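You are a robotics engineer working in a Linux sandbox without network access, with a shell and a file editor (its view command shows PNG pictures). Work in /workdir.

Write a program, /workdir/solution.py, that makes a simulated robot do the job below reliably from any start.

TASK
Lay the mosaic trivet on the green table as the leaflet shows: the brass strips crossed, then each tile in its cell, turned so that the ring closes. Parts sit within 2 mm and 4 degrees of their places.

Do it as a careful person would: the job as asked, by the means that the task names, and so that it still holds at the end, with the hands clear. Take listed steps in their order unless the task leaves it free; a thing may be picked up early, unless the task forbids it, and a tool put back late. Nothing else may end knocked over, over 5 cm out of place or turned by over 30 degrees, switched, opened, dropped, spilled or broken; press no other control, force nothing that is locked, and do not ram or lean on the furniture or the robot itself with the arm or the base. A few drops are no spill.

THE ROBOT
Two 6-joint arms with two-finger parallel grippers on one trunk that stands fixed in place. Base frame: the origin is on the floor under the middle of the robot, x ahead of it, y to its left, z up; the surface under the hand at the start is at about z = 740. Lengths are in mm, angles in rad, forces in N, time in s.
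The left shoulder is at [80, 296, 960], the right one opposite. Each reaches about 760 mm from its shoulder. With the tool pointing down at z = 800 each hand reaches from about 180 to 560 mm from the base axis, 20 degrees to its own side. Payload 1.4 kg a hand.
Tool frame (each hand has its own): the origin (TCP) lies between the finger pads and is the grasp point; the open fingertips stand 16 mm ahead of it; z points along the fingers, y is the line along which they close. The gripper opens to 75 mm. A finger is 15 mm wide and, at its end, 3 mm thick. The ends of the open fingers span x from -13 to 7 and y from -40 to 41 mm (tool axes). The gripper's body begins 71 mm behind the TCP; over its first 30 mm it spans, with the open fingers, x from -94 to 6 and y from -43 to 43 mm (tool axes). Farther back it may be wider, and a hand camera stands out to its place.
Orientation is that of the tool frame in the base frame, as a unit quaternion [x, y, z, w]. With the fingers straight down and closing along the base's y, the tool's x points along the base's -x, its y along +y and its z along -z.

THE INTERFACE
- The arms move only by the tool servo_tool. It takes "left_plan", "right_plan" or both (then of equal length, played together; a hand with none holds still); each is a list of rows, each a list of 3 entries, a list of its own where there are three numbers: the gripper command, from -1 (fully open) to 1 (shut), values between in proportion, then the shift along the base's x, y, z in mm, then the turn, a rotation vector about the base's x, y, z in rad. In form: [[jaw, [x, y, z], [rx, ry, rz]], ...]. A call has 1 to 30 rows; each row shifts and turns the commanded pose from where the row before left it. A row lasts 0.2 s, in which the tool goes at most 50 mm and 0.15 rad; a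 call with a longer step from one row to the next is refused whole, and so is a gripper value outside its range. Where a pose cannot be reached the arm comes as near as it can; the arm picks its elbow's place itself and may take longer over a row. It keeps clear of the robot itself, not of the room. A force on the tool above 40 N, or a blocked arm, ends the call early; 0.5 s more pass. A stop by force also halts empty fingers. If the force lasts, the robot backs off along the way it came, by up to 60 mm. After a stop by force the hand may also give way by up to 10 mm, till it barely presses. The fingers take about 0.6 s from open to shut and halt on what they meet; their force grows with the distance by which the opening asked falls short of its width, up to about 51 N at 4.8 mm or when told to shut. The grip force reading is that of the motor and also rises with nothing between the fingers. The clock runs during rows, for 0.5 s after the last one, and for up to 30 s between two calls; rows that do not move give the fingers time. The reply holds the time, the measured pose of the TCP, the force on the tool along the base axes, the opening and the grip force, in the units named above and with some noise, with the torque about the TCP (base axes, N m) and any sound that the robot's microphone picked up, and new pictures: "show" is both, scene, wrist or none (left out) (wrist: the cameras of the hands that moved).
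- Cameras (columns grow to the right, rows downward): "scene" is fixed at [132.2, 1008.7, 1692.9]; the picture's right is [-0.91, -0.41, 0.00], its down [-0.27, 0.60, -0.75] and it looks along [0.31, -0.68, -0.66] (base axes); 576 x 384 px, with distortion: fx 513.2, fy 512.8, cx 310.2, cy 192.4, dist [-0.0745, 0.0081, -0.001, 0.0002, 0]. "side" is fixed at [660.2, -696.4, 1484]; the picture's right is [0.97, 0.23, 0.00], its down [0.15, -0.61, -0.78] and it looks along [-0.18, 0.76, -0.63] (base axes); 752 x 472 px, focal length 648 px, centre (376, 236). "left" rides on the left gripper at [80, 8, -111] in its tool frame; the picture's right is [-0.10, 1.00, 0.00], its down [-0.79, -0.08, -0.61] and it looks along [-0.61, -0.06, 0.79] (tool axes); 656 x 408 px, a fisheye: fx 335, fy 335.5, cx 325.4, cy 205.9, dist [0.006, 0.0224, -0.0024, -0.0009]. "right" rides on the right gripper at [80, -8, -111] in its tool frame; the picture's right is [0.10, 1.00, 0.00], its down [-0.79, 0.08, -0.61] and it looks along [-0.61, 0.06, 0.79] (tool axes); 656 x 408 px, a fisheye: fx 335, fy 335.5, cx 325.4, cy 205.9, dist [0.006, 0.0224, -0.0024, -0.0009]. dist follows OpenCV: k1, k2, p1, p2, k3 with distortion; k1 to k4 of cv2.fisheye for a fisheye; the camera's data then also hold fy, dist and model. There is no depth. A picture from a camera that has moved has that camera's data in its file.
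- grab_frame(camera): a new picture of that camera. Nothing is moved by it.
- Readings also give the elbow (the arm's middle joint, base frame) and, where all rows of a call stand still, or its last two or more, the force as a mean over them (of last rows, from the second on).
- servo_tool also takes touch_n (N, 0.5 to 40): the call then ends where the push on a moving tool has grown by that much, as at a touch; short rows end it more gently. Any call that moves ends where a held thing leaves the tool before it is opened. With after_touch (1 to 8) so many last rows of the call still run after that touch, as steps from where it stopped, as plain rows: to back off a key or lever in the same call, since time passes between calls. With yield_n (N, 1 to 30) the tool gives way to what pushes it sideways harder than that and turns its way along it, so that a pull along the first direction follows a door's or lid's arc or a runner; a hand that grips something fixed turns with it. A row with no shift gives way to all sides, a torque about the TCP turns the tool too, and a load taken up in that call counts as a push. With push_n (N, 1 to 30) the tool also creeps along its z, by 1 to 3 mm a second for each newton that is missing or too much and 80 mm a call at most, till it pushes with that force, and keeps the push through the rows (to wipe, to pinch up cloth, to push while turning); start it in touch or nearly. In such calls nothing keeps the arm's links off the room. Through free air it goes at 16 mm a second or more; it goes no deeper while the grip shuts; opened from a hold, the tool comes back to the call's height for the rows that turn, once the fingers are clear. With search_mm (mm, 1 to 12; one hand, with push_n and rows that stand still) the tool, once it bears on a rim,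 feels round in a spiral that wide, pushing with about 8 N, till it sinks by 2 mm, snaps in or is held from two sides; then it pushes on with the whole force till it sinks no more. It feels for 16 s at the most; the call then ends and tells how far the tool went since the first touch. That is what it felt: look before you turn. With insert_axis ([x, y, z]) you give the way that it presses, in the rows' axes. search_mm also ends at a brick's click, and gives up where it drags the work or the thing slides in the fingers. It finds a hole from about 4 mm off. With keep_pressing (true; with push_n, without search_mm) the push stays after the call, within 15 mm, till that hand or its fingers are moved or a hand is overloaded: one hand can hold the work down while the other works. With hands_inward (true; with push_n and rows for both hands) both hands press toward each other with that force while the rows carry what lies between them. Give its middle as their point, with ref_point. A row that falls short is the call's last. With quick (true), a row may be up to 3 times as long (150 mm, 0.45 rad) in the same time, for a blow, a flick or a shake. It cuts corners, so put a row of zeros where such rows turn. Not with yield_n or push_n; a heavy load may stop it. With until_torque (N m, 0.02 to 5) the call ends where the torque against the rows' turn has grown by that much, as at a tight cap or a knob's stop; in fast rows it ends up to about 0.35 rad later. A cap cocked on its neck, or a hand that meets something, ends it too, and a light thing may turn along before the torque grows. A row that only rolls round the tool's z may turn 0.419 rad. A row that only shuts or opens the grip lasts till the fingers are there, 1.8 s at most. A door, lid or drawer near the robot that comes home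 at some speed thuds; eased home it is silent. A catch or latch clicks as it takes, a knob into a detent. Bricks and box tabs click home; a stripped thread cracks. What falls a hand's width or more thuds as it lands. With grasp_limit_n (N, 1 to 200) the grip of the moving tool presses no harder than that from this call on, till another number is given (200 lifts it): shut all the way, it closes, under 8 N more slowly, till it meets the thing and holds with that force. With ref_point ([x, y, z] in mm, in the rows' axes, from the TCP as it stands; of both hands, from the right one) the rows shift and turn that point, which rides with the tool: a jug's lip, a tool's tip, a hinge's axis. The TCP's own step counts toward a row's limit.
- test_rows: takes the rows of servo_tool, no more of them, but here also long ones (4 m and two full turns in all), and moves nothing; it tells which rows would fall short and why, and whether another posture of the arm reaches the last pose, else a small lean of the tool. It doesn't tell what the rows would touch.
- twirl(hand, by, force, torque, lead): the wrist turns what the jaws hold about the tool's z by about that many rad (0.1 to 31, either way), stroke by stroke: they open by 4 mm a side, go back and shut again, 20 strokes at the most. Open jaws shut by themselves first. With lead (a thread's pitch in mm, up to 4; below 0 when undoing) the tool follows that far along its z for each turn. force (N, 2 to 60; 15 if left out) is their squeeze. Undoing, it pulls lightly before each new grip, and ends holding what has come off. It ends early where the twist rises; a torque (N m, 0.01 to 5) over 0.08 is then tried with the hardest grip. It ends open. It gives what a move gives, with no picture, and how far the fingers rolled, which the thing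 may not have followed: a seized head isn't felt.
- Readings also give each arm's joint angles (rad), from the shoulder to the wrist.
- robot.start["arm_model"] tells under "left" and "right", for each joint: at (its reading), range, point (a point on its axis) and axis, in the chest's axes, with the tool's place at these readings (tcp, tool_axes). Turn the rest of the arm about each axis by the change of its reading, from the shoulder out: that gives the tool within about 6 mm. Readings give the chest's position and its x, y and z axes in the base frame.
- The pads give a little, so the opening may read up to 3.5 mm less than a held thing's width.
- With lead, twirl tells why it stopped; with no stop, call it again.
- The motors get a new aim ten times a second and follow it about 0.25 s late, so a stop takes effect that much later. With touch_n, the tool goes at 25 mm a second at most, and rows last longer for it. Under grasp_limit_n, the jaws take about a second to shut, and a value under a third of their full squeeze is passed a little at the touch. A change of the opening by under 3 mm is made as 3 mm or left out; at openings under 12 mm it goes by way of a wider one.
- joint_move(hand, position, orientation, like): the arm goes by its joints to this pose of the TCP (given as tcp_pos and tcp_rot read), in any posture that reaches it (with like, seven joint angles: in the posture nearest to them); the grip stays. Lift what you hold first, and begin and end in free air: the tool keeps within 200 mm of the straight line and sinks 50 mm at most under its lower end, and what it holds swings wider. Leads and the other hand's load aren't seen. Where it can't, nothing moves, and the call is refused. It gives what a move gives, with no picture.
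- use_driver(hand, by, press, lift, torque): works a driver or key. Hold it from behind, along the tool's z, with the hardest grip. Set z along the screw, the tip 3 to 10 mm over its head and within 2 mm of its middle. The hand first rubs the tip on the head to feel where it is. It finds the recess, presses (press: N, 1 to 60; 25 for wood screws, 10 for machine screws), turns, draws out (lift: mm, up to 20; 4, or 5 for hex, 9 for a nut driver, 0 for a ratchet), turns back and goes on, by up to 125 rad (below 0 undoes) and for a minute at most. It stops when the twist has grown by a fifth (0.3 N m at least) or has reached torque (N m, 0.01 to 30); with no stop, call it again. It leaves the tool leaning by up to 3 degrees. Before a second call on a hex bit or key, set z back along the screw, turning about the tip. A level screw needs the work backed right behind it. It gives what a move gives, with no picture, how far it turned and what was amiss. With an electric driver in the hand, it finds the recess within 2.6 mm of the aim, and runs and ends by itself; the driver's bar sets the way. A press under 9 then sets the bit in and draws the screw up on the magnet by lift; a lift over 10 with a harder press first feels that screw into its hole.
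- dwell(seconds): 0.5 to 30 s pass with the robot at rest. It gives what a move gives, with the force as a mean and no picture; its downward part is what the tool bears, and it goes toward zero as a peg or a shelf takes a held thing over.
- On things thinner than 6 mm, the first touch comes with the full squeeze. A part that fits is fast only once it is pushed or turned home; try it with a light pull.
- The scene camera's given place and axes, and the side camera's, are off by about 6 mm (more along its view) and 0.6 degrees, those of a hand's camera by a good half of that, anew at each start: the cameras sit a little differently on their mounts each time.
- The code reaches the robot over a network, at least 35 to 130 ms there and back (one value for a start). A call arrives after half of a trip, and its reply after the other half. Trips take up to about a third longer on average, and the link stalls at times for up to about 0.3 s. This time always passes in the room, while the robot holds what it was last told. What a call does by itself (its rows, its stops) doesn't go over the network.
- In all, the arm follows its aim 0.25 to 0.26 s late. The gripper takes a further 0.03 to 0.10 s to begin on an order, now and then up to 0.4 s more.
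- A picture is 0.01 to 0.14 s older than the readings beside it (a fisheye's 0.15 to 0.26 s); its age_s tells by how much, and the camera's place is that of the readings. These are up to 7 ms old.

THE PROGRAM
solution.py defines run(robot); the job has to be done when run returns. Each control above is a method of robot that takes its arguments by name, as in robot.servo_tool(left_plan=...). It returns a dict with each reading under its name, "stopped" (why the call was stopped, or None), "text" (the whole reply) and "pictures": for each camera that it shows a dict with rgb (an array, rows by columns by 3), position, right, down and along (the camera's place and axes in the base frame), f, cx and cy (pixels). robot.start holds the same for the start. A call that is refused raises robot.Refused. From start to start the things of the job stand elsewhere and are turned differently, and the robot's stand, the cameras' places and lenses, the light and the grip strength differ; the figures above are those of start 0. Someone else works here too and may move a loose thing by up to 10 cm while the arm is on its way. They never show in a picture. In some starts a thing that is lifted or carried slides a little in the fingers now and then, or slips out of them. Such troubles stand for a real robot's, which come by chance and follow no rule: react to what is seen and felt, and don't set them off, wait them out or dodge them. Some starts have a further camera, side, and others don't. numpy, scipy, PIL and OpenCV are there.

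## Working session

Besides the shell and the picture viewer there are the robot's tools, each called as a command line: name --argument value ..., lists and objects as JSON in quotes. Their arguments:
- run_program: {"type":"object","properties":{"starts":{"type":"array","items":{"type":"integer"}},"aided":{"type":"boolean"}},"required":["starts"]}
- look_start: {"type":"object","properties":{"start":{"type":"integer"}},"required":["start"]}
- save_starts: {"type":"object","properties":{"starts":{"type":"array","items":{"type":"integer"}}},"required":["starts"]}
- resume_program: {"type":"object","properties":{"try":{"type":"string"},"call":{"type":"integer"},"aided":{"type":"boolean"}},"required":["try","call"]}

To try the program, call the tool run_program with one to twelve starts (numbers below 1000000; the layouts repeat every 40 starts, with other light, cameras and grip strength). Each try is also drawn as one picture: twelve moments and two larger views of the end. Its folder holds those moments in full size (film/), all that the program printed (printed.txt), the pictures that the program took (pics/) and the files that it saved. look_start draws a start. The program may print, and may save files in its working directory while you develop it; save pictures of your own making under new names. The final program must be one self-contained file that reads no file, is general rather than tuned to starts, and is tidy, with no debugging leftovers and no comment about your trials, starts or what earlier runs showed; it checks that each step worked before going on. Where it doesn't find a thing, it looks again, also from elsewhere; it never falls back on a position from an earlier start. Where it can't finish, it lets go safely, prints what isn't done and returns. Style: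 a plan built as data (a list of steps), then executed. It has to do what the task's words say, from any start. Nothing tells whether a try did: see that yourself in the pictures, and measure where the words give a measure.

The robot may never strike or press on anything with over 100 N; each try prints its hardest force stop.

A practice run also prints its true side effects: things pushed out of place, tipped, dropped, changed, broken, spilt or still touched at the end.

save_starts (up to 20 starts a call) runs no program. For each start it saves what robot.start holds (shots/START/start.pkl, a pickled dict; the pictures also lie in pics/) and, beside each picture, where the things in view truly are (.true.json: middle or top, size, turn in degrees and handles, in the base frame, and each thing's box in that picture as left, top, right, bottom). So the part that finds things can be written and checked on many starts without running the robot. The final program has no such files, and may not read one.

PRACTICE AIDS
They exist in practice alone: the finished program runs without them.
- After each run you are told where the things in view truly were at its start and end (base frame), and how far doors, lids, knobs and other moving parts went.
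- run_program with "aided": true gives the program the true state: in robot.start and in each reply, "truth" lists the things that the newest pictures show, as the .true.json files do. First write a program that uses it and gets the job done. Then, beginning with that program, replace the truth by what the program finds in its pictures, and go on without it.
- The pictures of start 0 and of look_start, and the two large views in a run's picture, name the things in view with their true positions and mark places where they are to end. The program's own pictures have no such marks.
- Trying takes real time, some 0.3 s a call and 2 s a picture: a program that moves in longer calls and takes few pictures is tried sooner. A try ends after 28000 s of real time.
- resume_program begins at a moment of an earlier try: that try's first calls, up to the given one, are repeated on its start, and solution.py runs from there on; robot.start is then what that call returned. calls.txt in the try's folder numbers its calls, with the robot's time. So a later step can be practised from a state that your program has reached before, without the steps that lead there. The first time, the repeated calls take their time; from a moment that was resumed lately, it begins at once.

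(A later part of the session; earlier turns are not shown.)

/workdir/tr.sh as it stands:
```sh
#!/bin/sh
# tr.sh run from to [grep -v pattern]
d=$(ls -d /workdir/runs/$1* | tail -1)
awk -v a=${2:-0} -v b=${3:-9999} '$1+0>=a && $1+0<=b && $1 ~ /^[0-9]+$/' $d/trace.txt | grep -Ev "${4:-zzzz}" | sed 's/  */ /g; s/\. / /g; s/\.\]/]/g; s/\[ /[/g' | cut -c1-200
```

run_program --starts '[26,15]' --aided true

```text
start 26: the program ran to its end; ended at 135 s after 41 calls; force stops 0; side effects: mt strip2 is still touched; picture: runs/024_start26/film.png
truly, at the start (base frame, mm): brass strip middle [481.0, -185.0, 753.0], turned 0.0 degrees; brass strip middle [259.0, -72.0, 745.0], turned 74.0 degrees; brass strip middle [481.0, -257.0, 753.0], turned 0.0 degrees; brass strip middle [480.0, -293.0, 753.0], turned 0.0 degrees; blue mosaic tile middle [647.0, -163.0, 746.0], turned -96.0 degrees; orange mosaic tile middle [517.0, 240.0, 746.0], turned 0.0 degrees; green mosaic tile middle [410.0, 215.0, 746.0], turned 6.0 degrees; red mosaic tile middle [647.0, -297.0, 746.0], turned -28.0 degrees; black mosaic tile middle [544.0, 315.0, 746.0], turned 33.0 degrees; teal mosaic tile middle [752.0, 282.0, 746.0], turned -175.0 degrees; yellow mosaic tile middle [657.0, -56.0, 746.0], turned 154.0 degrees; purple mosaic tile middle [636.0, 172.0, 746.0], turned -160.0 degrees; brown mosaic tile middle [327.0, 145.0, 746.0], turned 110.0 degrees; amber carafe middle [420.0, -380.0, 774.0], turned -90.0 degrees; walnut ring middle [460.0, -504.0, 745.0], turned -86.0 degrees; grounds glass middle [515.0, -380.0, 774.0], turned -90.0 degrees
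truly, at the end (base frame, mm): brass strip middle [481.0, -185.0, 753.0], turned 0.0 degrees; brass strip middle [770.0, 286.0, 900.0], turned 179.0 degrees; brass strip middle [481.0, -257.0, 753.0], turned 0.0 degrees; brass strip middle [480.0, -293.0, 753.0], turned 0.0 degrees; blue mosaic tile middle [647.0, -163.0, 746.0], turned -96.0 degrees; orange mosaic tile middle [517.0, 240.0, 746.0], turned 0.0 degrees; green mosaic tile middle [410.0, 215.0, 746.0], turned 6.0 degrees; red mosaic tile middle [647.0, -297.0, 746.0], turned -28.0 degrees; black mosaic tile middle [544.0, 315.0, 746.0], turned 33.0 degrees; teal mosaic tile middle [752.0, 282.0, 746.0], turned -175.0 degrees; yellow mosaic tile middle [657.0, -56.0, 746.0], turned 154.0 degrees; purple mosaic tile middle [636.0, 172.0, 746.0], turned -160.0 degrees; brown mosaic tile middle [327.0, 145.0, 746.0], turned 110.0 degrees; amber carafe middle [420.0, -380.0, 774.0], turned -90.0 degrees; walnut ring middle [460.0, -504.0, 745.0], turned -86.0 degrees; grounds glass middle [515.0, -380.0, 774.0], turned -90.0 degrees
Traceback (most recent call last):
  File "solution.py", line 2053, in run
    _run(_Logged(robot))
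    ~~~~^^^^^^^^^^^^^^^^
  File "solution.py", line 2071, in _run
    job=Job(robot); dbg("STEP",PLAN[0].name); print(job.survey(),job.gather_tiles(0)); job.leave()
                                                                 ~~~~~~~~~~~~~~~~^^^
  File "solution.py", line 1769, in gather_tiles
    self.rake(arm, tile, way)
    ~~~~~~~~~^^^^^^^^^^^^^^^^
  File "solution.py", line 1738, in rake
    raise Trouble(f"the {tile.name} isn't where it was")
<run_path>.Trouble: the teal tile isn't where it was

calls 42 pictures 28 cpu 30

start 15: the program ran to its end; ended at 292 s after 111 calls; force stops 0; side effects: mt strip2 is still touched; picture: runs/024_start15/film.png
truly, at the start (base frame, mm): brass strip middle [523.0, -222.0, 753.0], turned 12.0 degrees; brass strip middle [349.0, -49.0, 745.0], turned 135.0 degrees; brass strip middle [538.0, -292.0, 753.0], turned 12.0 degrees; brass strip middle [546.0, -327.0, 753.0], turned 12.0 degrees; blue mosaic tile middle [684.0, -241.0, 746.0], turned 148.0 degrees; orange mosaic tile middle [761.0, 191.0, 746.0], turned -76.0 degrees; green mosaic tile middle [413.0, 172.0, 746.0], turned 3.0 degrees; red mosaic tile middle [559.0, -403.0, 746.0], turned -72.0 degrees; black mosaic tile middle [371.0, 94.0, 746.0], turned 76.0 degrees; teal mosaic tile middle [671.0, 200.0, 746.0], turned 62.0 degrees; yellow mosaic tile middle [678.0, -403.0, 746.0], turned -164.0 degrees; purple mosaic tile middle [680.0, 43.0, 746.0], turned 11.0 degrees; brown mosaic tile middle [531.0, 46.0, 746.0], turned 162.0 degrees; amber carafe middle [470.0, -480.0, 774.0], turned -90.0 degrees; walnut ring middle [510.0, -604.0, 745.0], turned -86.0 degrees; grounds glass middle [565.0, -480.0, 774.0], turned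 -90.0 degrees
truly, at the end (base frame, mm): brass strip middle [523.0, -222.0, 753.0], turned 12.0 degrees; brass strip middle [755.0, 193.0, 798.0], turned 171.0 degrees; brass strip middle [538.0, -292.0, 753.0], turned 12.0 degrees; brass strip middle [546.0, -327.0, 753.0], turned 12.0 degrees; blue mosaic tile middle [684.0, -241.0, 746.0], turned 148.0 degrees; orange mosaic tile middle [761.0, 191.0, 746.0], turned -76.0 degrees; green mosaic tile middle [413.0, 172.0, 746.0], turned 3.0 degrees; red mosaic tile middle [559.0, -403.0, 746.0], turned -72.0 degrees; black mosaic tile middle [371.0, 94.0, 746.0], turned 76.0 degrees; teal mosaic tile middle [671.0, 200.0, 746.0], turned 62.0 degrees; yellow mosaic tile middle [678.0, -403.0, 746.0], turned -164.0 degrees; purple mosaic tile middle [680.0, 43.0, 746.0], turned 11.0 degrees; brown mosaic tile middle [531.0, 46.0, 746.0], turned 162.0 degrees; amber carafe middle [470.0, -480.0, 774.0], turned -90.0 degrees; trivet leaflet middle [847.0, -72.0, 873.0], turned -92.0 degrees; strip holder middle [535.0, -274.0, 747.0], turned -78.0 degrees
111 STOPPED stopped in row 2 (left hand): the arm was blocked; the commanded pose is now the measured one
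^^
  File "solution.py", line 1731, in rake
    self.motion.settle(arm, tool(60))
    ~~~~~~~~~~~~~~~~~~^^^^^^^^^^^^^^^
  File "solution.py", line 1429, in settle
    self.glide(arm, [(rows, target)], 12)
    ~~~~~~~~~~^^^^^^^^^^^^^^^^^^^^^^^^^^^
  File "solution.py", line 1423, in glide
    self.play({arm: [aim + TREMOR * size * (-1) ** row for row, (aim, size) in enumerate(zip(aims, sizes))]})
    ~~~~~~~~~^^^^^^^^^^^^^^^^^^^^^^^^^^^^^^^^^^^^^^^^^^^^^^^^^^^^^^^^^^^^^^^^^^^^^^^^^^^^^^^^^^^^^^^^^^^^^^^^
  File "solution.py", line 1384, in play
    raise Trouble(reply["stopped"])
<run_path>.Trouble: stopped in row 2 (left hand): the arm was blocked; the commanded pose is now the measured one

calls 112 pictures 39 cpu 53
```

```bash
cd /workdir; ./tr.sh 024_start26 17 75 'frame sup|strip\?'; ./tr.sh 024_start15 17 175 'frame sup|strip\?|glide|align|side'; ls runs/024_start26/pics | tail -8; python - <<'E'
import cv2,glob,numpy as np
fs=sorted(glob.glob('/workdir/runs/024_start26/pics/*'))
fs=[f for f in fs if f.endswith(('png','jpg'))][-7:]
print(fs)
ims=[cv2.resize(cv2.imread(f),(624,400)) for f in fs];ims+=[ims[0]*0]*(-len(ims)%3)
cv2.imwrite('/workdir/view/a.png',np.vstack([np.hstack(ims[i:i+3]) for i in range(0,len(ims),3)]))
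E
```

```text
 19 side 1.00 0.94
 19 side sup 1.00 vis 1.00 notch 1.99 [254.8 -69.4 747.3] [0.2 0.3]
 19 move brass strip left cost 2.0 True lean 35 back 66 twist 0 from [255 -69] to [305 -120]
 23 part sup 0.91 vis 1.00 [-2.9 -1.1 0.4] [0 -0.2 -0.6]
 25 glide [5 -4 4 -2 1 7] [-1.8 -0.8 0.7] [0 0 0 0 0 0]
 26 touch 1.1 [-3.7 0 1.1]
 27 part sup 0.71 vis 1.00 [0.5 0.3 -0.1] [0 0.1 0.3]
 27 align [1.6 -3 -2.7 -0.2]
 28 glide [1 1 1 -1 1 5] [-1 0.3 -0.8] [-3 2 -2 1 -0 -4]
 28 align [-0 -1 -0.8 0.2]
 29 width 1.6
 35 glide [6 -50 -16 42 -187 1] [-7.3 -23.8 48.4] [-2 1 -1 1 -0 -3]
 35 swung [-7.3 -23.8 33.4] [-10.4 2.6 0.4] 1.6
 40 glide [2 -7 22 -0 4 -1] [-3.4 -0.3 -4.5] [-1 0 -1 0 -0 -1]
 41 held sup 0.09 vis 0.84 [0 -0.7 -0.1] [0 -4.5 0.2]
 41 part sup 0.00 vis 0.00 [0 0 0] [0 0 0]
 19 move brass strip left cost 4.0 False lean 10 back 14 twist 0 from [348 -47] to [305 -120]
 23 part sup 0.77 vis 1.00 [3.7 -1 0 ] [-0 0.2 -2.1]
 26 touch -0.7 [-1 0.7 -0.7]
 27 part sup 0.64 vis 0.95 [1.2 -0.2 0.1] [-0 -0 -0]
 29 width 1.9
 35 pull orange tile left [-79 12 0]
 38 move brass strip left cost 4.0 False lean 10 back 14 twist 0 from [306 -122] to [305 -120]
 41 part sup 0.84 vis 1.00 [-1 1.5 -0.4] [-0 0.1 0.1]
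 44 touch -0.8 [-0.6 -1.2 -0.8]
 45 part sup 0.84 vis 0.98 [0.7 -1.2 -0 ] [-0 -0.7 0.1]
 47 width 1.9
 53 pull orange tile left [-79 12 0]
 56 move brass strip left cost 4.0 False lean 10 back 14 twist 0 from [306 -125] to [305 -120]
 59 part sup 0.92 vis 1.00 [-1.7 1.6 -0.5] [-0 0.2 -0.3]
 62 touch -0.9 [0.1 -0.5 -0.9]
 63 part sup 0.73 vis 0.96 [0.8 -1.4 0 ] [-0 -0.6 -0.1]
 65 width 1.9
 71 pull orange tile left [-79 12 0]
 74 move brass strip left cost 4.0 False lean 10 back 14 twist 0 from [306 -123] to [305 -120]
 77 part sup 0.91 vis 1.00 [-0.7 1.8 -0.2] [-0 -0.2 0.6]
 80 touch -0.9 [-0.2 1.4 -0.9]
 81 part sup 0.79 vis 0.95 [1.1 -1 -0.1] [-0 -0.6 0 ]
 83 width 1.9
 89 pull orange tile left [-79 12 0]
 92 move brass strip left cost 1.9 True lean 35 back 66 twist 0 from [307 -124] to [305 -120]
 95 part sup 0.90 vis 1.00 [-2.7 2.9 -2.3] [-0 0.2 0.3]
 98 touch -1.4 [-0.4 0.7 -1.4]
 99 part sup 0.57 vis 1.00 [3 -1.4 -0.2] [-0 0.2 -0 ]
101 width 1.7
106 swung [-4.4 -11.5 17.9] [-6.7 2.5 1.4] 1.7
111 STOPPED stopped in row 2 (left hand): the arm was blocked; the commanded pose is now the measured one
045_scene.json
045_scene.png
049_left.json
049_left.png
049_scene.json
049_scene.png
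055_left.json
055_left.png
['/workdir/runs/024_start26/pics/031_left.png', '/workdir/runs/024_start26/pics/037_left.png', '/workdir/runs/024_start26/pics/045_left.png', '/workdir/runs/024_start26/pics/045_scene.png', '/workdir/runs/024_start26/pics/049_left.png', '/workdir/runs/024_start26/pics/049_scene.png', '/workdir/runs/024_start26/pics/055_left.png']
```

View /workdir/view/a.png

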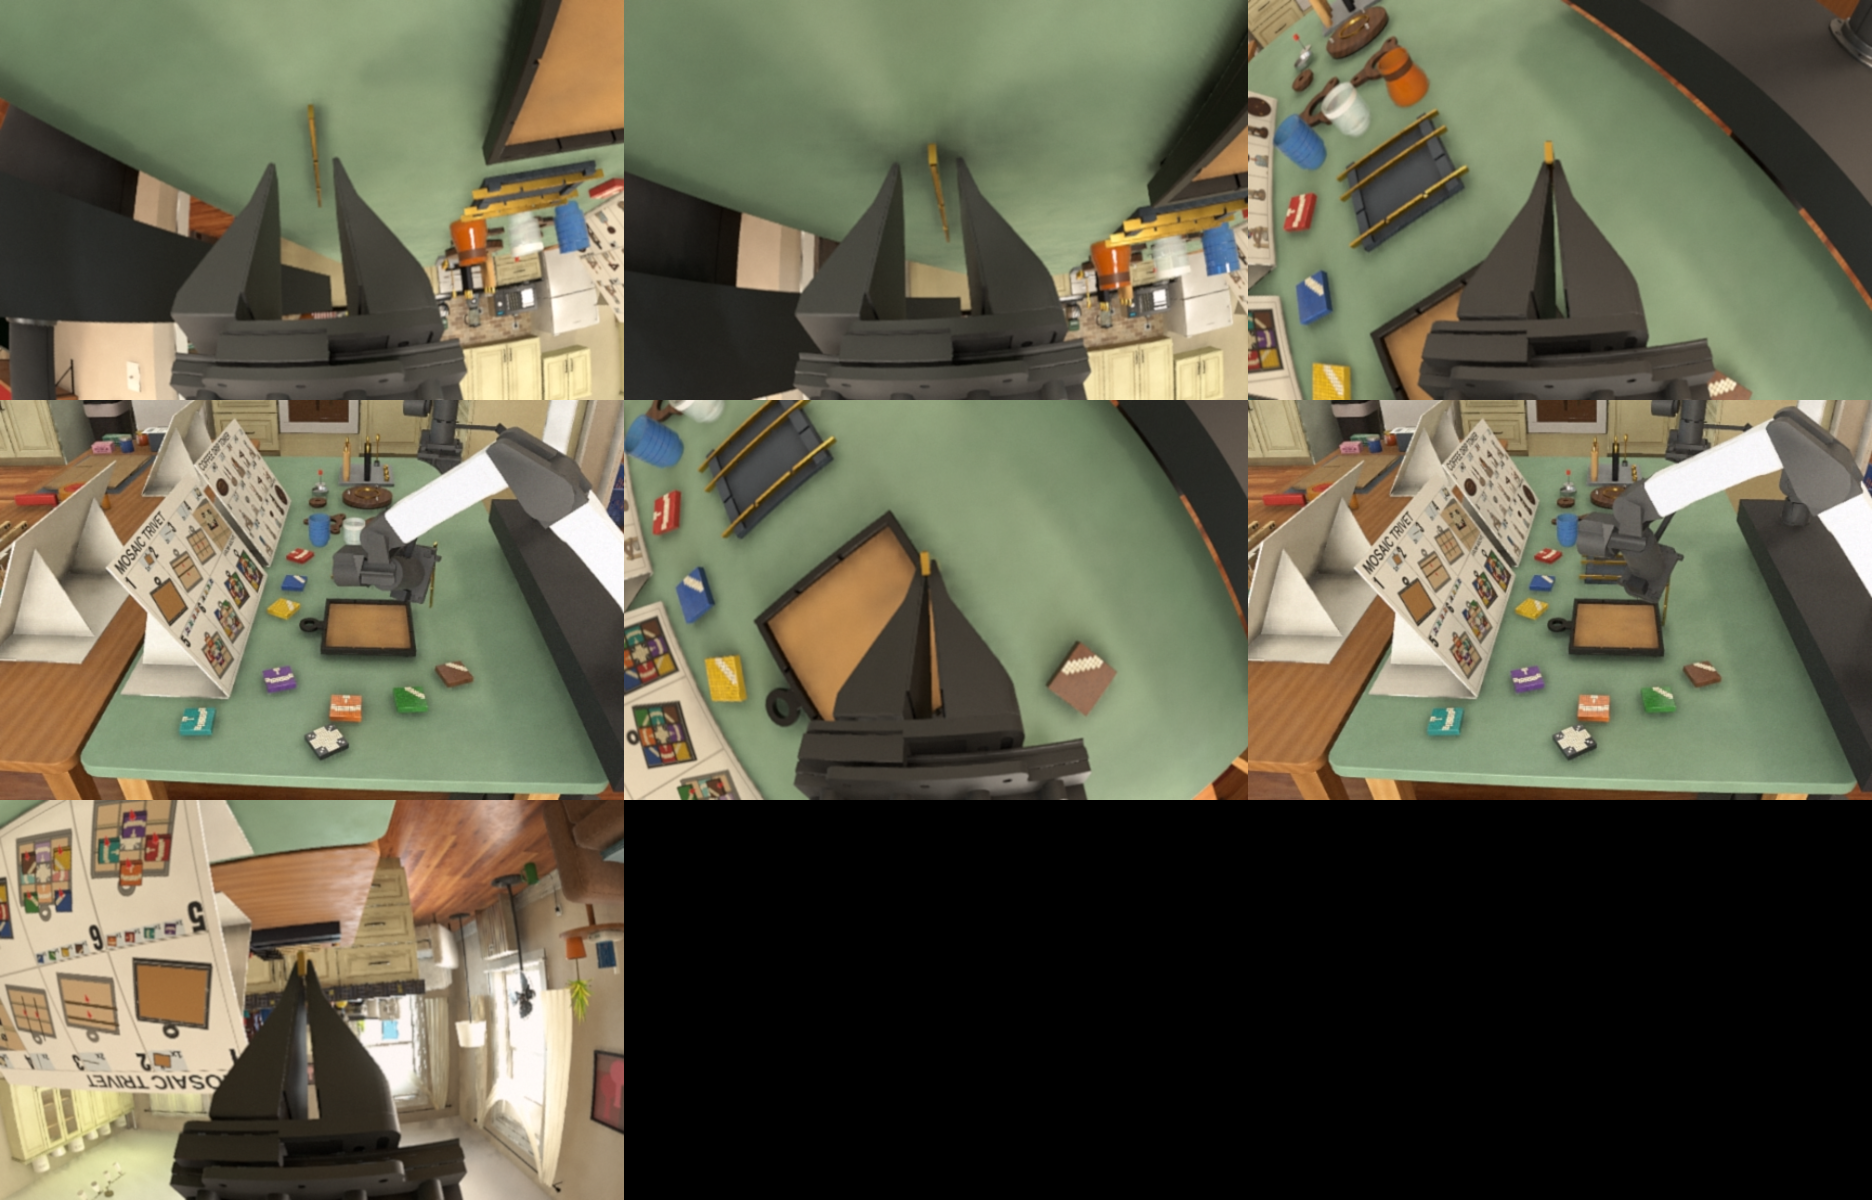

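```bash
cd /workdir; wc -l src/*.py dev/hook.py; cat build.sh; cat src/p7_job.py
```

```text
   319 src/p1_model.py
   201 src/p2_vision.py
   122 src/p3_arm.py
   407 src/p4_world.py
   306 src/p5_planner.py
   101 src/p6_motion.py
   549 src/p7_job.py
    64 dev/hook.py
  2069 total
#!/bin/sh
cd /workdir
if [ "$1" = final ]; then cat src/p*.py | grep -v '#D$' > solution.py; else cat src/p*.py dev/hook.py $2 > solution.py; fi
python -m py_compile solution.py && wc -l solution.py


# ---------------------------------------------------------------------------- doing the job

# Where the left hand looks from: x, y, height over the table, yaw and lean. The right mirrors it.
SURVEY = ((300, 200, 160, -5, 7), (490, 320, 170, -60, 0), (560, 330, 170, 60, 20), (530, 240, 160, 57, 12),
          (540, 240, 170, 25, 12), (540, 90, 160, -20, 22), (420, 70, 170, -10, 2), (270, 90, 170, -20, -12))
HANDOVER = (420.0, 0.0, 130.0)
SURVEY_SHIFTS = ((0, 0, 0), (-25, -35, 22), (15, 40, -22))

# A part goes in tilted, so that one corner or end leads. A leg of its way takes some rows and
# ends with the lead so far short of its place, so deep under the rim and so far aside, and with
# the part so tilted and so turned about the lead (degrees). Aims beyond a contact press on it.
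Leg = namedtuple("Leg", "rows short depth aside tilt swing")
Way = namedtuple("Way", "hover catch home aim proud release")
STRIP_WAY = Way(Leg(0, 2.5, -5, 0, 3.5, 0),
                (Leg(3, 2.5, 3, 0, 3.5, 0), Leg(2, 2.5, 5, 3, 3.5, 0), Leg(4, 2.5, 6, -3, 3.5, 0),
                 Leg(2, 2.5, 7, 0, 3.5, 0)),
                (Leg(3, -4, 9, 0, 3.5, 0), Leg(2, -6, 10, 2.5, 3.5, 0), Leg(4, -6, 11, -2.5, 3.5, 0),
                 Leg(3, -6, 12, 0, 1, 0), Leg(3, -6, 13, 0, 0, 2), Leg(6, -6, 14, 0, 0, -2),
                 Leg(3, -3, 16, 0, 0, 0)),
                (1.6, 1.3, 4, 0.8), 2.5, 14.0)
TILE_WAY = Way(Leg(0, 2.5, -5, 0, 4.5, 0),
               (Leg(5, 2.5, 7, 0, 4.5, 0),),
               (Leg(4, -5, 8, 0, 4.5, 0), Leg(2, -5, 9, 0, 3.5, 2), Leg(4, -5, 10, 0, 2, -2),
                Leg(3, -3, 13, 0, 0, 0)),
               (2.0, 2.0, 4.5, 1.0), 7.0, 53.0)


def strip_doubt(along, across, height, pitch, yaw):
    return np.diag(np.r_[along, across, height, np.radians([0.1, pitch, yaw])] ** 2)


class Job:
    def __init__(self, robot):
        self.world = World(robot.start)
        self.planner = Planner(self.world)
        self.motion = Motion(robot, self.world, self.planner)
        self.arms = list(self.world.arms.values())
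        self.surveys = 0
        self.sure = False

    # ---- looking

    def survey(self):
        """Look over the whole table, each time from other places, for the frame and every loose part."""
        world, taken = self.world, []
        ahead, aside, swing = SURVEY_SHIFTS[self.surveys % len(SURVEY_SHIFTS)]
        self.surveys += 1
        for arm in self.arms:
            self.motion.set_jaws(arm, OPEN)
        for stations in zip(SURVEY, SURVEY[::-1]):
            self.motion.play({arm: self.planner.path(arm, hand_pose(
                (x + ahead, (y + aside) * arm.side, world.table + height), (yaw + swing) * arm.side, lean))
                for arm, (x, y, height, yaw, lean) in zip(self.arms, stations)})
            pictures = self.motion.pictures(self.arms)
            taken += [(arm, arm.joints, pictures[arm.hand]) for arm in self.arms]
        if world.frame.pose is None:
            for arm in self.arms:
                arm.find_mount([picture for owner, _, picture in taken if owner is arm])
        shots = [(arm, joints, arm.view(picture, joints)) for arm, joints, picture in taken]
        if not world.find_frame(shots):
            raise Trouble("the frame wasn't found")
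        world.find_parts([view for _, _, view in shots])
        dbg_world(world)  #D

    def looks_at(self, part, count):
        """Pictures of a part from some unlike viewpoints, taken as they are asked for."""
        for arm, tool in islice(self.planner.views_of(part), count):
            self.motion.set_jaws(arm, OPEN)
            self.motion.travel(arm, tool)
            yield arm, self.motion.look(arm)

    def sight_frame(self, arm, view):
        """Find the frame in a close picture, which tells where the hand truly is."""
        boxes = [(part.pose, part.half) for part in self.world.loose_parts()]
        if arm.held:
            boxes.append((arm.tool @ arm.grip, arm.held.half))
        found = any(self.world.sight_frame(arm, arm.joints, view, boxes, doubt)
                    for doubt in (spread(0.3, 0.01, 0.1, 0.01), spread(8, 0.01, 4, 0.01)))
        if found:
            arm.correction = view.eye @ inverse(arm.tool_at(arm.joints) @ arm.mount)
        return found

    def sight_part(self, view, part, doubt):
        """Find a part near where it is thought to lie. Tells whether it was there."""
        boxes, doubt = self.world.boxes(part), in_axes(doubt, inverse(uppermost(part.pose))[:3, :3])
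        seen = fit(view, part, part.pose, doubt, boxes)
        show(view, part, seen, boxes, part.name)  #D
        dbg("    part sup %.2f vis %.2f" % (seen.support, seen.visible), dbg_step(part.pose, seen.pose, levelled(part.pose) @ uppermost(part.pose)))  #D
        surprise = step_between(part.pose, seen.pose)
        if seen.support > 0.5 and seen.visible > 0.25 and surprise @ np.linalg.solve(doubt, surprise) < 30:
            part.pose = seen.pose
            return True
        return False

    def sight_held(self, arm):
        """See where the fingers are over the frame. Tells whether it also showed how the part sits in them."""
        arm.correction = np.eye(4)
        view, part = self.motion.look(arm), arm.held
        self.check_grip(arm)
        doubts = ((spread(2, 2, 1), spread(5, 7, 2)) if isinstance(part, Tile)
                  else (strip_doubt(3, 0.7, 0.5, 0.3, 0.7), strip_doubt(8, 1, 2, 2, 1)))
        seen = fit(view, part, arm.tool @ arm.grip, doubts[0])
        if seen.support < 0.75:
            seen = max(seen, fit(view, part, arm.tool @ arm.grip, doubts[1]), key=lambda other: other.support)
        show(view, part, seen, (), "held")  #D
        dbg("    held sup %.2f vis %.2f" % (seen.support, seen.visible), dbg_step(arm.tool @ arm.grip, seen.pose))  #D
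        if seen.support > 0.58:
            arm.grip = inverse(arm.tool) @ seen.pose
        if not self.sight_frame(arm, view):
            raise Trouble("the frame isn't where it was")
        return seen.support > 0.58

    def inspect_strip(self, strip):
        """Look at a strip from its side, to see how it lies and where its notches are."""
        for _, view in self.looks_at(strip, 3):
            boxes = self.world.boxes(strip)
            seen, other = (strip_fit(view, strip.pose, self.world.table, boxes, flat)
                           for flat in (strip.flat, not strip.flat))
            dbg("    side", "%.2f %.2f" % (seen.support, other.support))  #D
            seen = other if other.support > seen.support + 0.15 else seen
            show(view, strip, seen, boxes, "side")  #D
            evidence = notch_evidence(view, seen.pose)
            dbg("    side sup %.2f vis %.2f notch %.2f" % (seen.support, seen.visible, evidence), seen.pose[:3, 3], np.degrees(seen.pose[2, :2]))  #D
            if seen.support > 0.65 and seen.visible > 0.5 and abs(evidence) > 0.6:
                strip.pose = levelled(seen.pose) if abs(seen.pose[2, 0]) < LEVEL else seen.pose
                strip.pose = strip.pose @ spin(0 if evidence > 0 else np.pi, AHEAD)
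                strip.inspected = True
                return
        raise Trouble("a strip isn't where it was")

    def inspect_tile(self, tile):
        """Find a tile that lies only roughly where it is thought to."""
        for _, view in self.looks_at(tile, 2):
            rough, tile.pose = tile.pose, None
            self.world.find_tiles([view], 0)
            if tile.pose is not None:
                return
            tile.pose = rough
        raise Trouble(f"the {tile.name} isn't where it was")

    def shows_seated(self, view, part, seat):
        where, tile = self.world.frame.pose @ seat, isinstance(part, Tile)
        boxes = [box for box in self.world.boxes(part) if not np.allclose(box[0], where)]
        seen = fit(view, part, where, spread(0.6, 3, 0.8, 3) if tile else strip_doubt(0.6, 0.6, 3, 2, 0.3), boxes)
        show(view, part, seen, boxes, "seat")  #D
        off = apply(inverse(where) @ seen.pose, part_points(part)) - part_points(part)
        dbg("    SEAT sup %.2f vis %.2f" % (seen.support, seen.visible), dbg_step(where, seen.pose, self.world.frame.pose), np.abs(off).max(0))  #D
        return seen.support > 0.55 and seen.visible > 0.3 and np.abs(off).max() < 2.3

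    def confirm(self, part, seat):
        """Whether the part is in its seat, as seen from up to three sides."""
        seen, part.pose = part.pose, self.world.frame.pose @ seat
        if any(self.sight_frame(arm, view) and self.shows_seated(view, part, seat)
               for arm, view in self.looks_at(part, 3)):
            return True
        part.pose = seen
        return False

    # ---- picking up and setting down

    def align(self, arm, target, point, within):
        """Settle till a point that rides with the tool is near enough along, across, in height and in yaw."""
        across = target[:3, 1] * (1, 1, 0)
        for attempt in range(6):
            miss = (arm.tool @ point - target @ point)[:3] @ np.c_[np.cross(across, UP), across, UP]
            miss = np.r_[miss, np.degrees(world_step(target, arm.tool)[5])]
            dbg("    align", miss.round(1))  #D
            if np.abs(miss / within).max() < 1 + 0.15 * attempt:
                return
            self.motion.settle(arm, target)
        raise Trouble("the hand doesn't get to its place")

    def check_grip(self, arm, slack=0.0):
        excess = arm.width - extent(arm.held, arm.grip[1])
        if not -3.6 - slack < excess < 1.8 + slack or arm.width < 0.6:
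            part, arm.held = arm.held, None
            raise Trouble(f"the {part.name} isn't between the fingers")

    def approach(self, part, grasp, width):
        """Bring the hand over a part and see from there where it truly lies."""
        arm, tool, tile = grasp.arm, part.pose @ grasp.twist @ grasp.hold, isinstance(part, Tile)
        self.motion.set_jaws(arm, width)
        self.motion.travel(arm, pose(UP * HOVER + unit(tool[:3, 0] * (1, 1, 0)) * (0 if tile else 30)) @ tool)
        doubt = spread(8, 2, 6, 4) if tile else strip_doubt(3, 5, 1.5, 0.7, 3)
        if not (self.sight_part(self.motion.look(arm), part, doubt)
                or self.sight_part(self.motion.look(arm), part, 3 * doubt)):
            raise Trouble(f"the {part.name} isn't where it was")
        self.motion.play({arm: [arm.joints_for(pose(UP * 22) @ part.pose @ grasp.twist @ grasp.hold) + arm.sag]}, 15.0)

    def pick(self, part, grasp):
        motion, arm = self.motion, grasp.arm

        def tool(lift=0.0):
            return pose(UP * lift) @ part.pose @ grasp.twist @ grasp.hold

        self.approach(part, grasp, grasp.width)
        if isinstance(part, Tile):
            motion.settle(arm, tool(1))
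            if lean_of(tool()) < 43:
                self.sight_part(motion.look(arm), part, spread(2, 1, 2))
            self.align(arm, tool(), TIPS, (4, 3, 1.8, 2.5))
        elif grasp.exact and not part.flat and abs(part.pose[2, 0]) < LEVEL:
            motion.settle(arm, tool(7))
            part.pose = pose(UP * motion.touch(arm, tool(-3))) @ part.pose
            self.sight_part(motion.look(arm), part, strip_doubt(4, 2, 0.4, 0.7, 1))
            self.align(arm, tool(), TIPS, (3, 1.5, 2, 1.2))
        else:
            motion.settle(arm, tool(9))
            self.sight_part(motion.look(arm), part, strip_doubt(3, 2, 1, 0.7, 1))
            self.align(arm, tool(9), TIPS, (5, 2, 5, 2))
            motion.touch(arm, tool(2 if part.flat else 1))
        motion.set_jaws(arm, 0)
        dbg("    width", arm.width)  #D
        grip = inverse(grasp.hold)
        slip = step_between(grip, inverse(arm.tool) @ part.pose @ grasp.twist)
        closing = np.tile(np.abs(grasp.hold[:3, 1]) > 0.5, 2)
        arm.held, arm.grip = part, stepped(grip, slip * (closing ^ [True, True, True, False, False, False]))
        self.check_grip(arm, 0 if grasp.exact else 14)
        motion.shift(arm, UP * 34)

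    def let_go(self, arm, width):
        self.motion.relax(arm)
        arm.held.pose, arm.held = arm.tool @ arm.grip, None
        self.motion.set_jaws(arm, width)
        self.motion.shift(arm, UP * 30)

    def set_down(self, arm, goal):
        part = arm.held
        self.motion.travel(arm, pose(UP * 20) @ goal @ inverse(arm.grip))
        self.motion.glide(arm, [(8, pose(UP * -7) @ goal @ inverse(arm.grip))], 5)
        self.let_go(arm, min(arm.width + 15, OPEN))
        part.pose = levelled(part.pose)
        part.pose[2, 3] = goal[2, 3]

    def take(self, part, goals, pinches=None):
        """Pick the part up for one of the goals and give the move, or else only bring it to a better place."""
        move, final = self.planner.route(part, goals, pinches)
        dbg("  move", part.name, move.grasp.arm.hand, "cost %.1f" % move.cost, final, "lean %.0f" % np.degrees(np.arcsin(-(part.pose @ move.grasp.hold)[2, 0])), "back %.0f" % np.linalg.norm(apply(move.grasp.hold, (0, 0, 16))[:2]), "twist %.0f" % np.degrees(np.linalg.norm(turn_vector(move.grasp.twist[:3, :3]))), "from", part.pose[:2, 3].round(), "to", move.goal[:2, 3].round())  #D
        self.pick(part, move.grasp)
        if final:
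            return move
        self.set_down(move.grasp.arm, move.goal)
        if isinstance(part, Strip):
            part.inspected = False
        elif not move.grasp.exact:
            self.inspect_tile(part)
        return None

    # ---- drawing far tiles in

    def swing(self, arm, slopes, angle, press):
        """Rest the end of the held strip on the table, and turn it between the pads to the angle."""
        arm.held.pose = pose(arm.tool[:3, 3])
        tools = swing_poses(arm.grip, self.planner.swing_place(arm, slopes, angle), slopes, angle)
        self.motion.travel(arm, pose(UP * 20) @ tools[0])
        shot(self, arm)  #D
        legs = [(4, pose(UP * -press) @ tool) for tool in tools]
        self.motion.glide(arm, legs, 3)
        dbg("    swung", dbg_step(tools[-1], arm.tool, np.eye(4)), arm.width)  #D
        shot(self, arm)  #D
        arm.grip = swung(arm.grip, angle)
        self.check_grip(arm)

    def rake(self, arm, tile, way):
        """Put the end of the held strip down behind the tile and draw the tile along the way."""
        def tool(lift):
            out = -unit(way)
            behind = tile.pose[:3, 3] + out * (tile.half[0] / np.abs(out @ tile.pose[:3, :2]).max() + 22)
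            foot = pose(behind + UP * (lift - tile.half[2])) @ spin(np.arctan2(out[1], out[0]))
            return sloping(foot, 50) @ inverse(arm.grip)

        self.motion.travel(arm, tool(60))
        self.motion.settle(arm, tool(60))
        self.check_grip(arm)
        view = self.motion.look(arm)
        seen = fit(view, arm.held, arm.tool @ arm.grip, strip_doubt(2, 0.5, 0.5, 4, 0.5))  #D
        show(view, arm.held, seen, (), "held")  #D
        dbg("    held sup %.2f vis %.2f" % (seen.support, seen.visible), dbg_step(arm.tool @ arm.grip, seen.pose))  #D
        if not self.sight_part(view, tile, spread(12, 2, 6, 4)):
            raise Trouble(f"the {tile.name} isn't where it was")
        self.motion.settle(arm, tool(22))
        self.align(arm, tool(22), arm.grip @ (STRIP_HALF[0], 0, 0, 1), (4, 3, 5, 3))
        self.motion.glide(arm, [(6, tool(-2))], 3)  #D
        dbg("    pressed", world_step(tool(0), arm.tool)[:3].round(1))  #D
        shot(self, arm)  #D
        self.motion.glide(arm, [(6, tool(-2)), (18, pose(way * 1.15) @ tool(-2))], 3)
        dbg("    pulled", world_step(tool(0), arm.tool)[:3].round(1))  #D
        shot(self, arm)  #D
        self.motion.shift(arm, UP * 50 - unit(way) * 20)

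    def gather_tiles(self, _):
        """See that every tile is found, and rake in those that lie too far out for the fingers."""
        for _ in range(MOVES):
            tiles = [tile for tile in self.world.tiles.values() if tile.pose is not None]
            tile, pull = next(((tile, pull) for tile in tiles if (pull := self.planner.pull(tile))), (None, None))
            if tile is None:
                break
            arm, way = pull
            dbg("  pull", tile.name, arm.hand, way.round())  #D
            strips = sorted(self.world.strips, key=lambda strip: (strip.flat, -arm.side * strip.pose[1, 3]))
            if not strips or strips[0].flat:
                raise Trouble("no standing strip was found")
            strip = strips[0]
            if not strip.inspected:
                self.inspect_strip(strip)
            if self.take(strip, {arm: self.planner.free_spots(strip)[:24]}, RAKE_PINCHES):
                arm.grip = arm.grip @ spin(np.pi * (arm.grip[2, 2] > 0), AHEAD)
                arm.grip = arm.grip @ spin(np.pi * (arm.grip[0, 0] > 0))
                self.swing(arm, (100, 130), 103, 15)
                self.motion.shift(arm, UP * 45)
                self.rake(arm, tile, way)
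                self.swing(arm, (60, 0), 30, 6)
                self.let_go(arm, 20)
                self.survey()
                return  #D
        if len(tiles) < len(TILES):
            raise Trouble("a tile wasn't found")

    # ---- turning strips over

    def stand_up(self, strip, seat):
        """Stand a flat strip on edge, the way up that the seat needs, by passing it from hand to hand."""
        place = pose((*HANDOVER[:2], self.world.table + HANDOVER[2]))
        goals = {arm: [place @ spin(arm.side * np.pi / 4, AHEAD) @ spin(about) @ inverse(uppermost(seat))
                       for about in (0, np.pi)] for arm in self.arms}
        move = self.take(strip, goals)
        if move is None:
            return
        motion, giver = self.motion, move.grasp.arm
        taker = next(arm for arm in self.arms if arm is not giver)
        motion.travel(giver, move.goal @ inverse(giver.grip))
        motion.settle(giver, move.goal @ inverse(giver.grip))
        strip.pose = giver.tool @ giver.grip
        side = uppermost(seat) @ spin(0 if strip.pose[0, 0] > 0 else np.pi)

        def tool(depth):
            return strip.pose @ side @ grasp_pose(STRIP_HALF[2] - depth, 50, 10)

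        def finds_strip(depth):
            motion.set_jaws(taker, 30)
            motion.settle(taker, tool(depth))
            motion.set_jaws(taker, 0)
            dbg("    probe", depth, taker.width, giver.width, dbg_step(tool(depth), taker.tool))  #D
            return taker.width > 0.6

        motion.set_jaws(taker, 30)
        motion.travel(taker, tool(-50), alone=False)
        motion.look(taker)  #D
        first = next((depth for depth in range(-6, 20, 4) if finds_strip(depth)), None)
        if first is None or not finds_strip(first + 4):
            motion.shift(taker, -60 * taker.tool[:3, 2])
            raise Trouble("the other hand doesn't find the strip")
        giver.held, taker.held = None, strip
        taker.grip = inverse(side @ grasp_pose(-2, 50, 10))
        motion.set_jaws(giver, 30)
        motion.shift(giver, -60 * giver.tool[:3, 2])
        self.check_grip(taker)
        self.set_down(taker, self.planner.resting_place(taker))
        strip.inspected = False

    def lay_flat(self, strip):
        """Tip over a strip that stands the wrong way up."""
        tipped = pose((0, 0, 3)) @ spin(np.pi / 4, AHEAD)
        spots = [spot @ uppermost(spot) @ tipped @ inverse(uppermost(spot))
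                 for spot in self.planner.free_spots(strip)[:24]]
        move = self.take(strip, dict.fromkeys(self.arms, spots))
        if move:
            self.set_down(move.grasp.arm, move.goal)
            strip.inspected = False

    # ---- putting in

    def leading_corner(self, arm, seat):
        """The direction, in the frame's axes, of the end or corner that goes in first: one that the camera sees."""
        lead = np.round(unit((seat @ inverse(arm.grip))[:3, 0] * (1, 1, 0)))
        if isinstance(arm.held, Strip):
            return lead
        sideways = np.cross(UP, lead)
        beside = [np.linalg.norm((other.seat - seat)[:3, 3] - PITCH * sideways) < 9 for other in self.world.frame.parts]
        return lead - sideways if any(beside) else lead + sideways

    def insert(self, arm, seat):
        """Lower the part's lead into its seat, push it against the sides there, and then all of it down."""
        frame, motion, part = self.world.frame, self.motion, arm.held
        way = TILE_WAY if isinstance(part, Tile) else STRIP_WAY
        lead = self.leading_corner(arm, seat)
        corner = seat[:3, 3] + lead * part.half[0] - UP * part.half[2]
        leading = inverse(seat) @ np.r_[corner, 1]

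        def tool(leg):
            place = corner - lead * leg.short + np.cross(UP, lead) * leg.aside + UP * (WALL_HEIGHT - leg.depth)
            axes = turn(UP * np.radians(leg.swing)) @ turn(np.cross(UP, lead) * np.radians(leg.tilt))
            return frame.pose @ pose(place, axes) @ pose(-corner) @ seat @ inverse(arm.grip)

        def follow(legs, tail):
            motion.glide(arm, [(leg.rows, tool(leg)) for leg in legs], tail)
            where = inverse(frame.pose) @ arm.tool @ arm.grip
            dbg("    went lead", ((where @ leading)[:3] - corner).round(1), dbg_step(seat, where, np.eye(4)), lead[:2], arm.width)  #D
            return where

        motion.travel(arm, tool(way.hover._replace(depth=-20)))
        for tries in range(4):
            if not self.sight_held(arm) and tries > 1:
                break
            motion.settle(arm, tool(way.hover))
            self.sight_frame(arm, motion.look(arm))
            self.align(arm, tool(way.hover), arm.grip @ leading, way.aim)
            if (follow(way.catch, 3) @ leading)[2] < WALL_HEIGHT - 1.8:
                if (follow(way.home, 4) - seat)[2, 3] < way.proud:
                    return self.let_go(arm, way.release)
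            self.motion.look(arm)  #D
            motion.shift(arm, UP * 22)
        raise Trouble(f"the {part.name} doesn't go in")

    def lay(self, part, seats):
        """Move a part toward one of its seats. Tells whether it is in."""
        frame = self.world.frame
        move = self.take(part, dict.fromkeys(self.arms, [frame.pose @ seat for seat in seats]))
        if move is None:
            return False
        arm, seat = move.grasp.arm, min(seats, key=lambda seat: np.abs(frame.pose @ seat - move.goal).sum())
        self.insert(arm, seat)
        view = self.motion.look(arm) if isinstance(part, Tile) else None
        if not (view and self.sight_frame(arm, view) and self.shows_seated(view, part, seat)
                or self.confirm(part, seat)):
            raise Trouble(f"the {part.name} isn't in its seat")
        frame.take_in(part, seat)
        return True

    def already_in(self, part, seats):
        """Whether a part that was taken for loose is in one of its seats after all."""
        frame = self.world.frame
        for seat in seats:
            off = step_between(frame.pose @ seat, part.pose)
            if np.linalg.norm(off[:3]) < 10 and np.linalg.norm(off[3:]) < 0.15 and self.confirm(part, seat):
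                frame.take_in(part, seat)
                return True
        return False

    def choose_strip(self, seat):
        """The nearest strip that stands the right way up, else a flat one, else any."""
        middle = (self.world.frame.pose @ seat)[:3, 3]
        loose = sorted((part for part in self.world.loose_parts() if isinstance(part, Strip)),
                       key=lambda strip: np.linalg.norm(strip.pose[:3, 3] - middle))
        for strip in loose:
            if not strip.inspected:
                self.inspect_strip(strip)
            if strip.pose[2, 2] * seat[2, 2] > 0.7:
                return strip
        if len(loose) + len(self.world.frame.parts) < 4 and not any(strip.flat for strip in loose):
            raise Trouble("a strip wasn't found")
        return max(loose, key=lambda strip: strip.flat)

    def lay_strip(self, seat):
        seats = [seat, seat @ spin(np.pi)]
        for _ in range(MOVES):
            strip = self.choose_strip(seat)
            if strip.flat:
                self.stand_up(strip, seat)
            elif strip.pose[2, 2] * seat[2, 2] < 0:
                self.lay_flat(strip)
            elif self.already_in(strip, seats) or self.lay(strip, seats):
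                return
        raise Trouble("no strip gets to the seat")

    def lay_tile(self, colour):
        tile = self.world.tiles[colour]
        if tile.pose is None:
            raise Trouble(f"the {tile.name} wasn't found")
        seats = [tile.home @ spin(quarter * np.pi / 2) for quarter in range(4 if tile.pattern == "centre" else 1)]
        if not (self.already_in(tile, seats) or any(self.lay(tile, seats) for _ in range(MOVES))):
            raise Trouble(f"the {tile.name} doesn't get to its seat")

    # ---- going through the plan

    def free_hands(self):
        """Lift the hands off whatever they touch, and set down what they hold on bare table."""
        for arm in self.arms:
            if arm.held and arm.width < 0.6:
                arm.held = None
            if not arm.held:
                self.motion.set_jaws(arm, min(arm.width + 14, OPEN))
            if arm.tool[2, 3] < self.world.table + 80:
                self.motion.shift(arm, UP * (50 if arm.adrift else 35))
            if arm.adrift:
                self.motion.regain(arm)
        for arm in self.arms:
            if arm.held:
                self.set_down(arm, self.planner.resting_place(arm))

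    def attempt(self, step):
        """Do a step, starting afresh from a new look at the table after any trouble."""
        for _ in range(ATTEMPTS):
            try:
                if not self.sure:
                    self.free_hands()
                    self.survey()
                    self.sure = True
                step.action(self, step.subject)
                return True
            except Trouble as trouble:
                print(f"{step.name}: {trouble}")
                dbg("TROUBLE", trouble)  #D
                self.planner.troubled += [(arm, arm.tool) for arm in self.arms]
                self.sure = False
        return False

    def leave(self):
        for _ in range(3):
            try:
                self.free_hands()
                for arm in self.arms:
                    self.motion.park(arm)
                return
            except Trouble as trouble:
                print(f"clearing the hands: {trouble}")


# ---------------------------------------------------------------------------- the plan

# A step that is needed has to be done before any later one can be.
Step = namedtuple("Step", "name action subject needed")
NOTCHES_UP = pose((0, 0, STRIP_HALF[2])) @ spin(np.pi / 2)
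NOTCHES_DOWN = pose((0, 0, STRIP_HALF[2])) @ spin(np.pi, AHEAD)
ATTEMPTS, MOVES = 5, 7

PLAN = [
    Step("all tiles within reach", Job.gather_tiles, None, False),
    Step("lower strip near the handle", Job.lay_strip, pose(AHEAD * PITCH / 2) @ NOTCHES_UP, True),
    Step("lower strip far from the handle", Job.lay_strip, pose(-AHEAD * PITCH / 2) @ NOTCHES_UP, True),
    Step("upper strip on the left", Job.lay_strip, pose(LEFT * PITCH / 2) @ NOTCHES_DOWN, True),
    Step("upper strip on the right", Job.lay_strip, pose(-LEFT * PITCH / 2) @ NOTCHES_DOWN, True),
    *(Step(f"{colour} tile", Job.lay_tile, colour, False)
      for colour in ("black", "purple", "teal", "red", "orange", "brown", "yellow", "green", "blue")),
]


def run(robot):
    job, undone = Job(robot), []
    for index, step in enumerate(PLAN):
        dbg("STEP", step.name)  #D
        if not job.attempt(step):
            undone += PLAN[index:] if step.needed else [step]
            if step.needed:
                break
    job.leave()
    print("Not done: " + ", ".join(step.name for step in undone) if undone else "The trivet is laid.")
```

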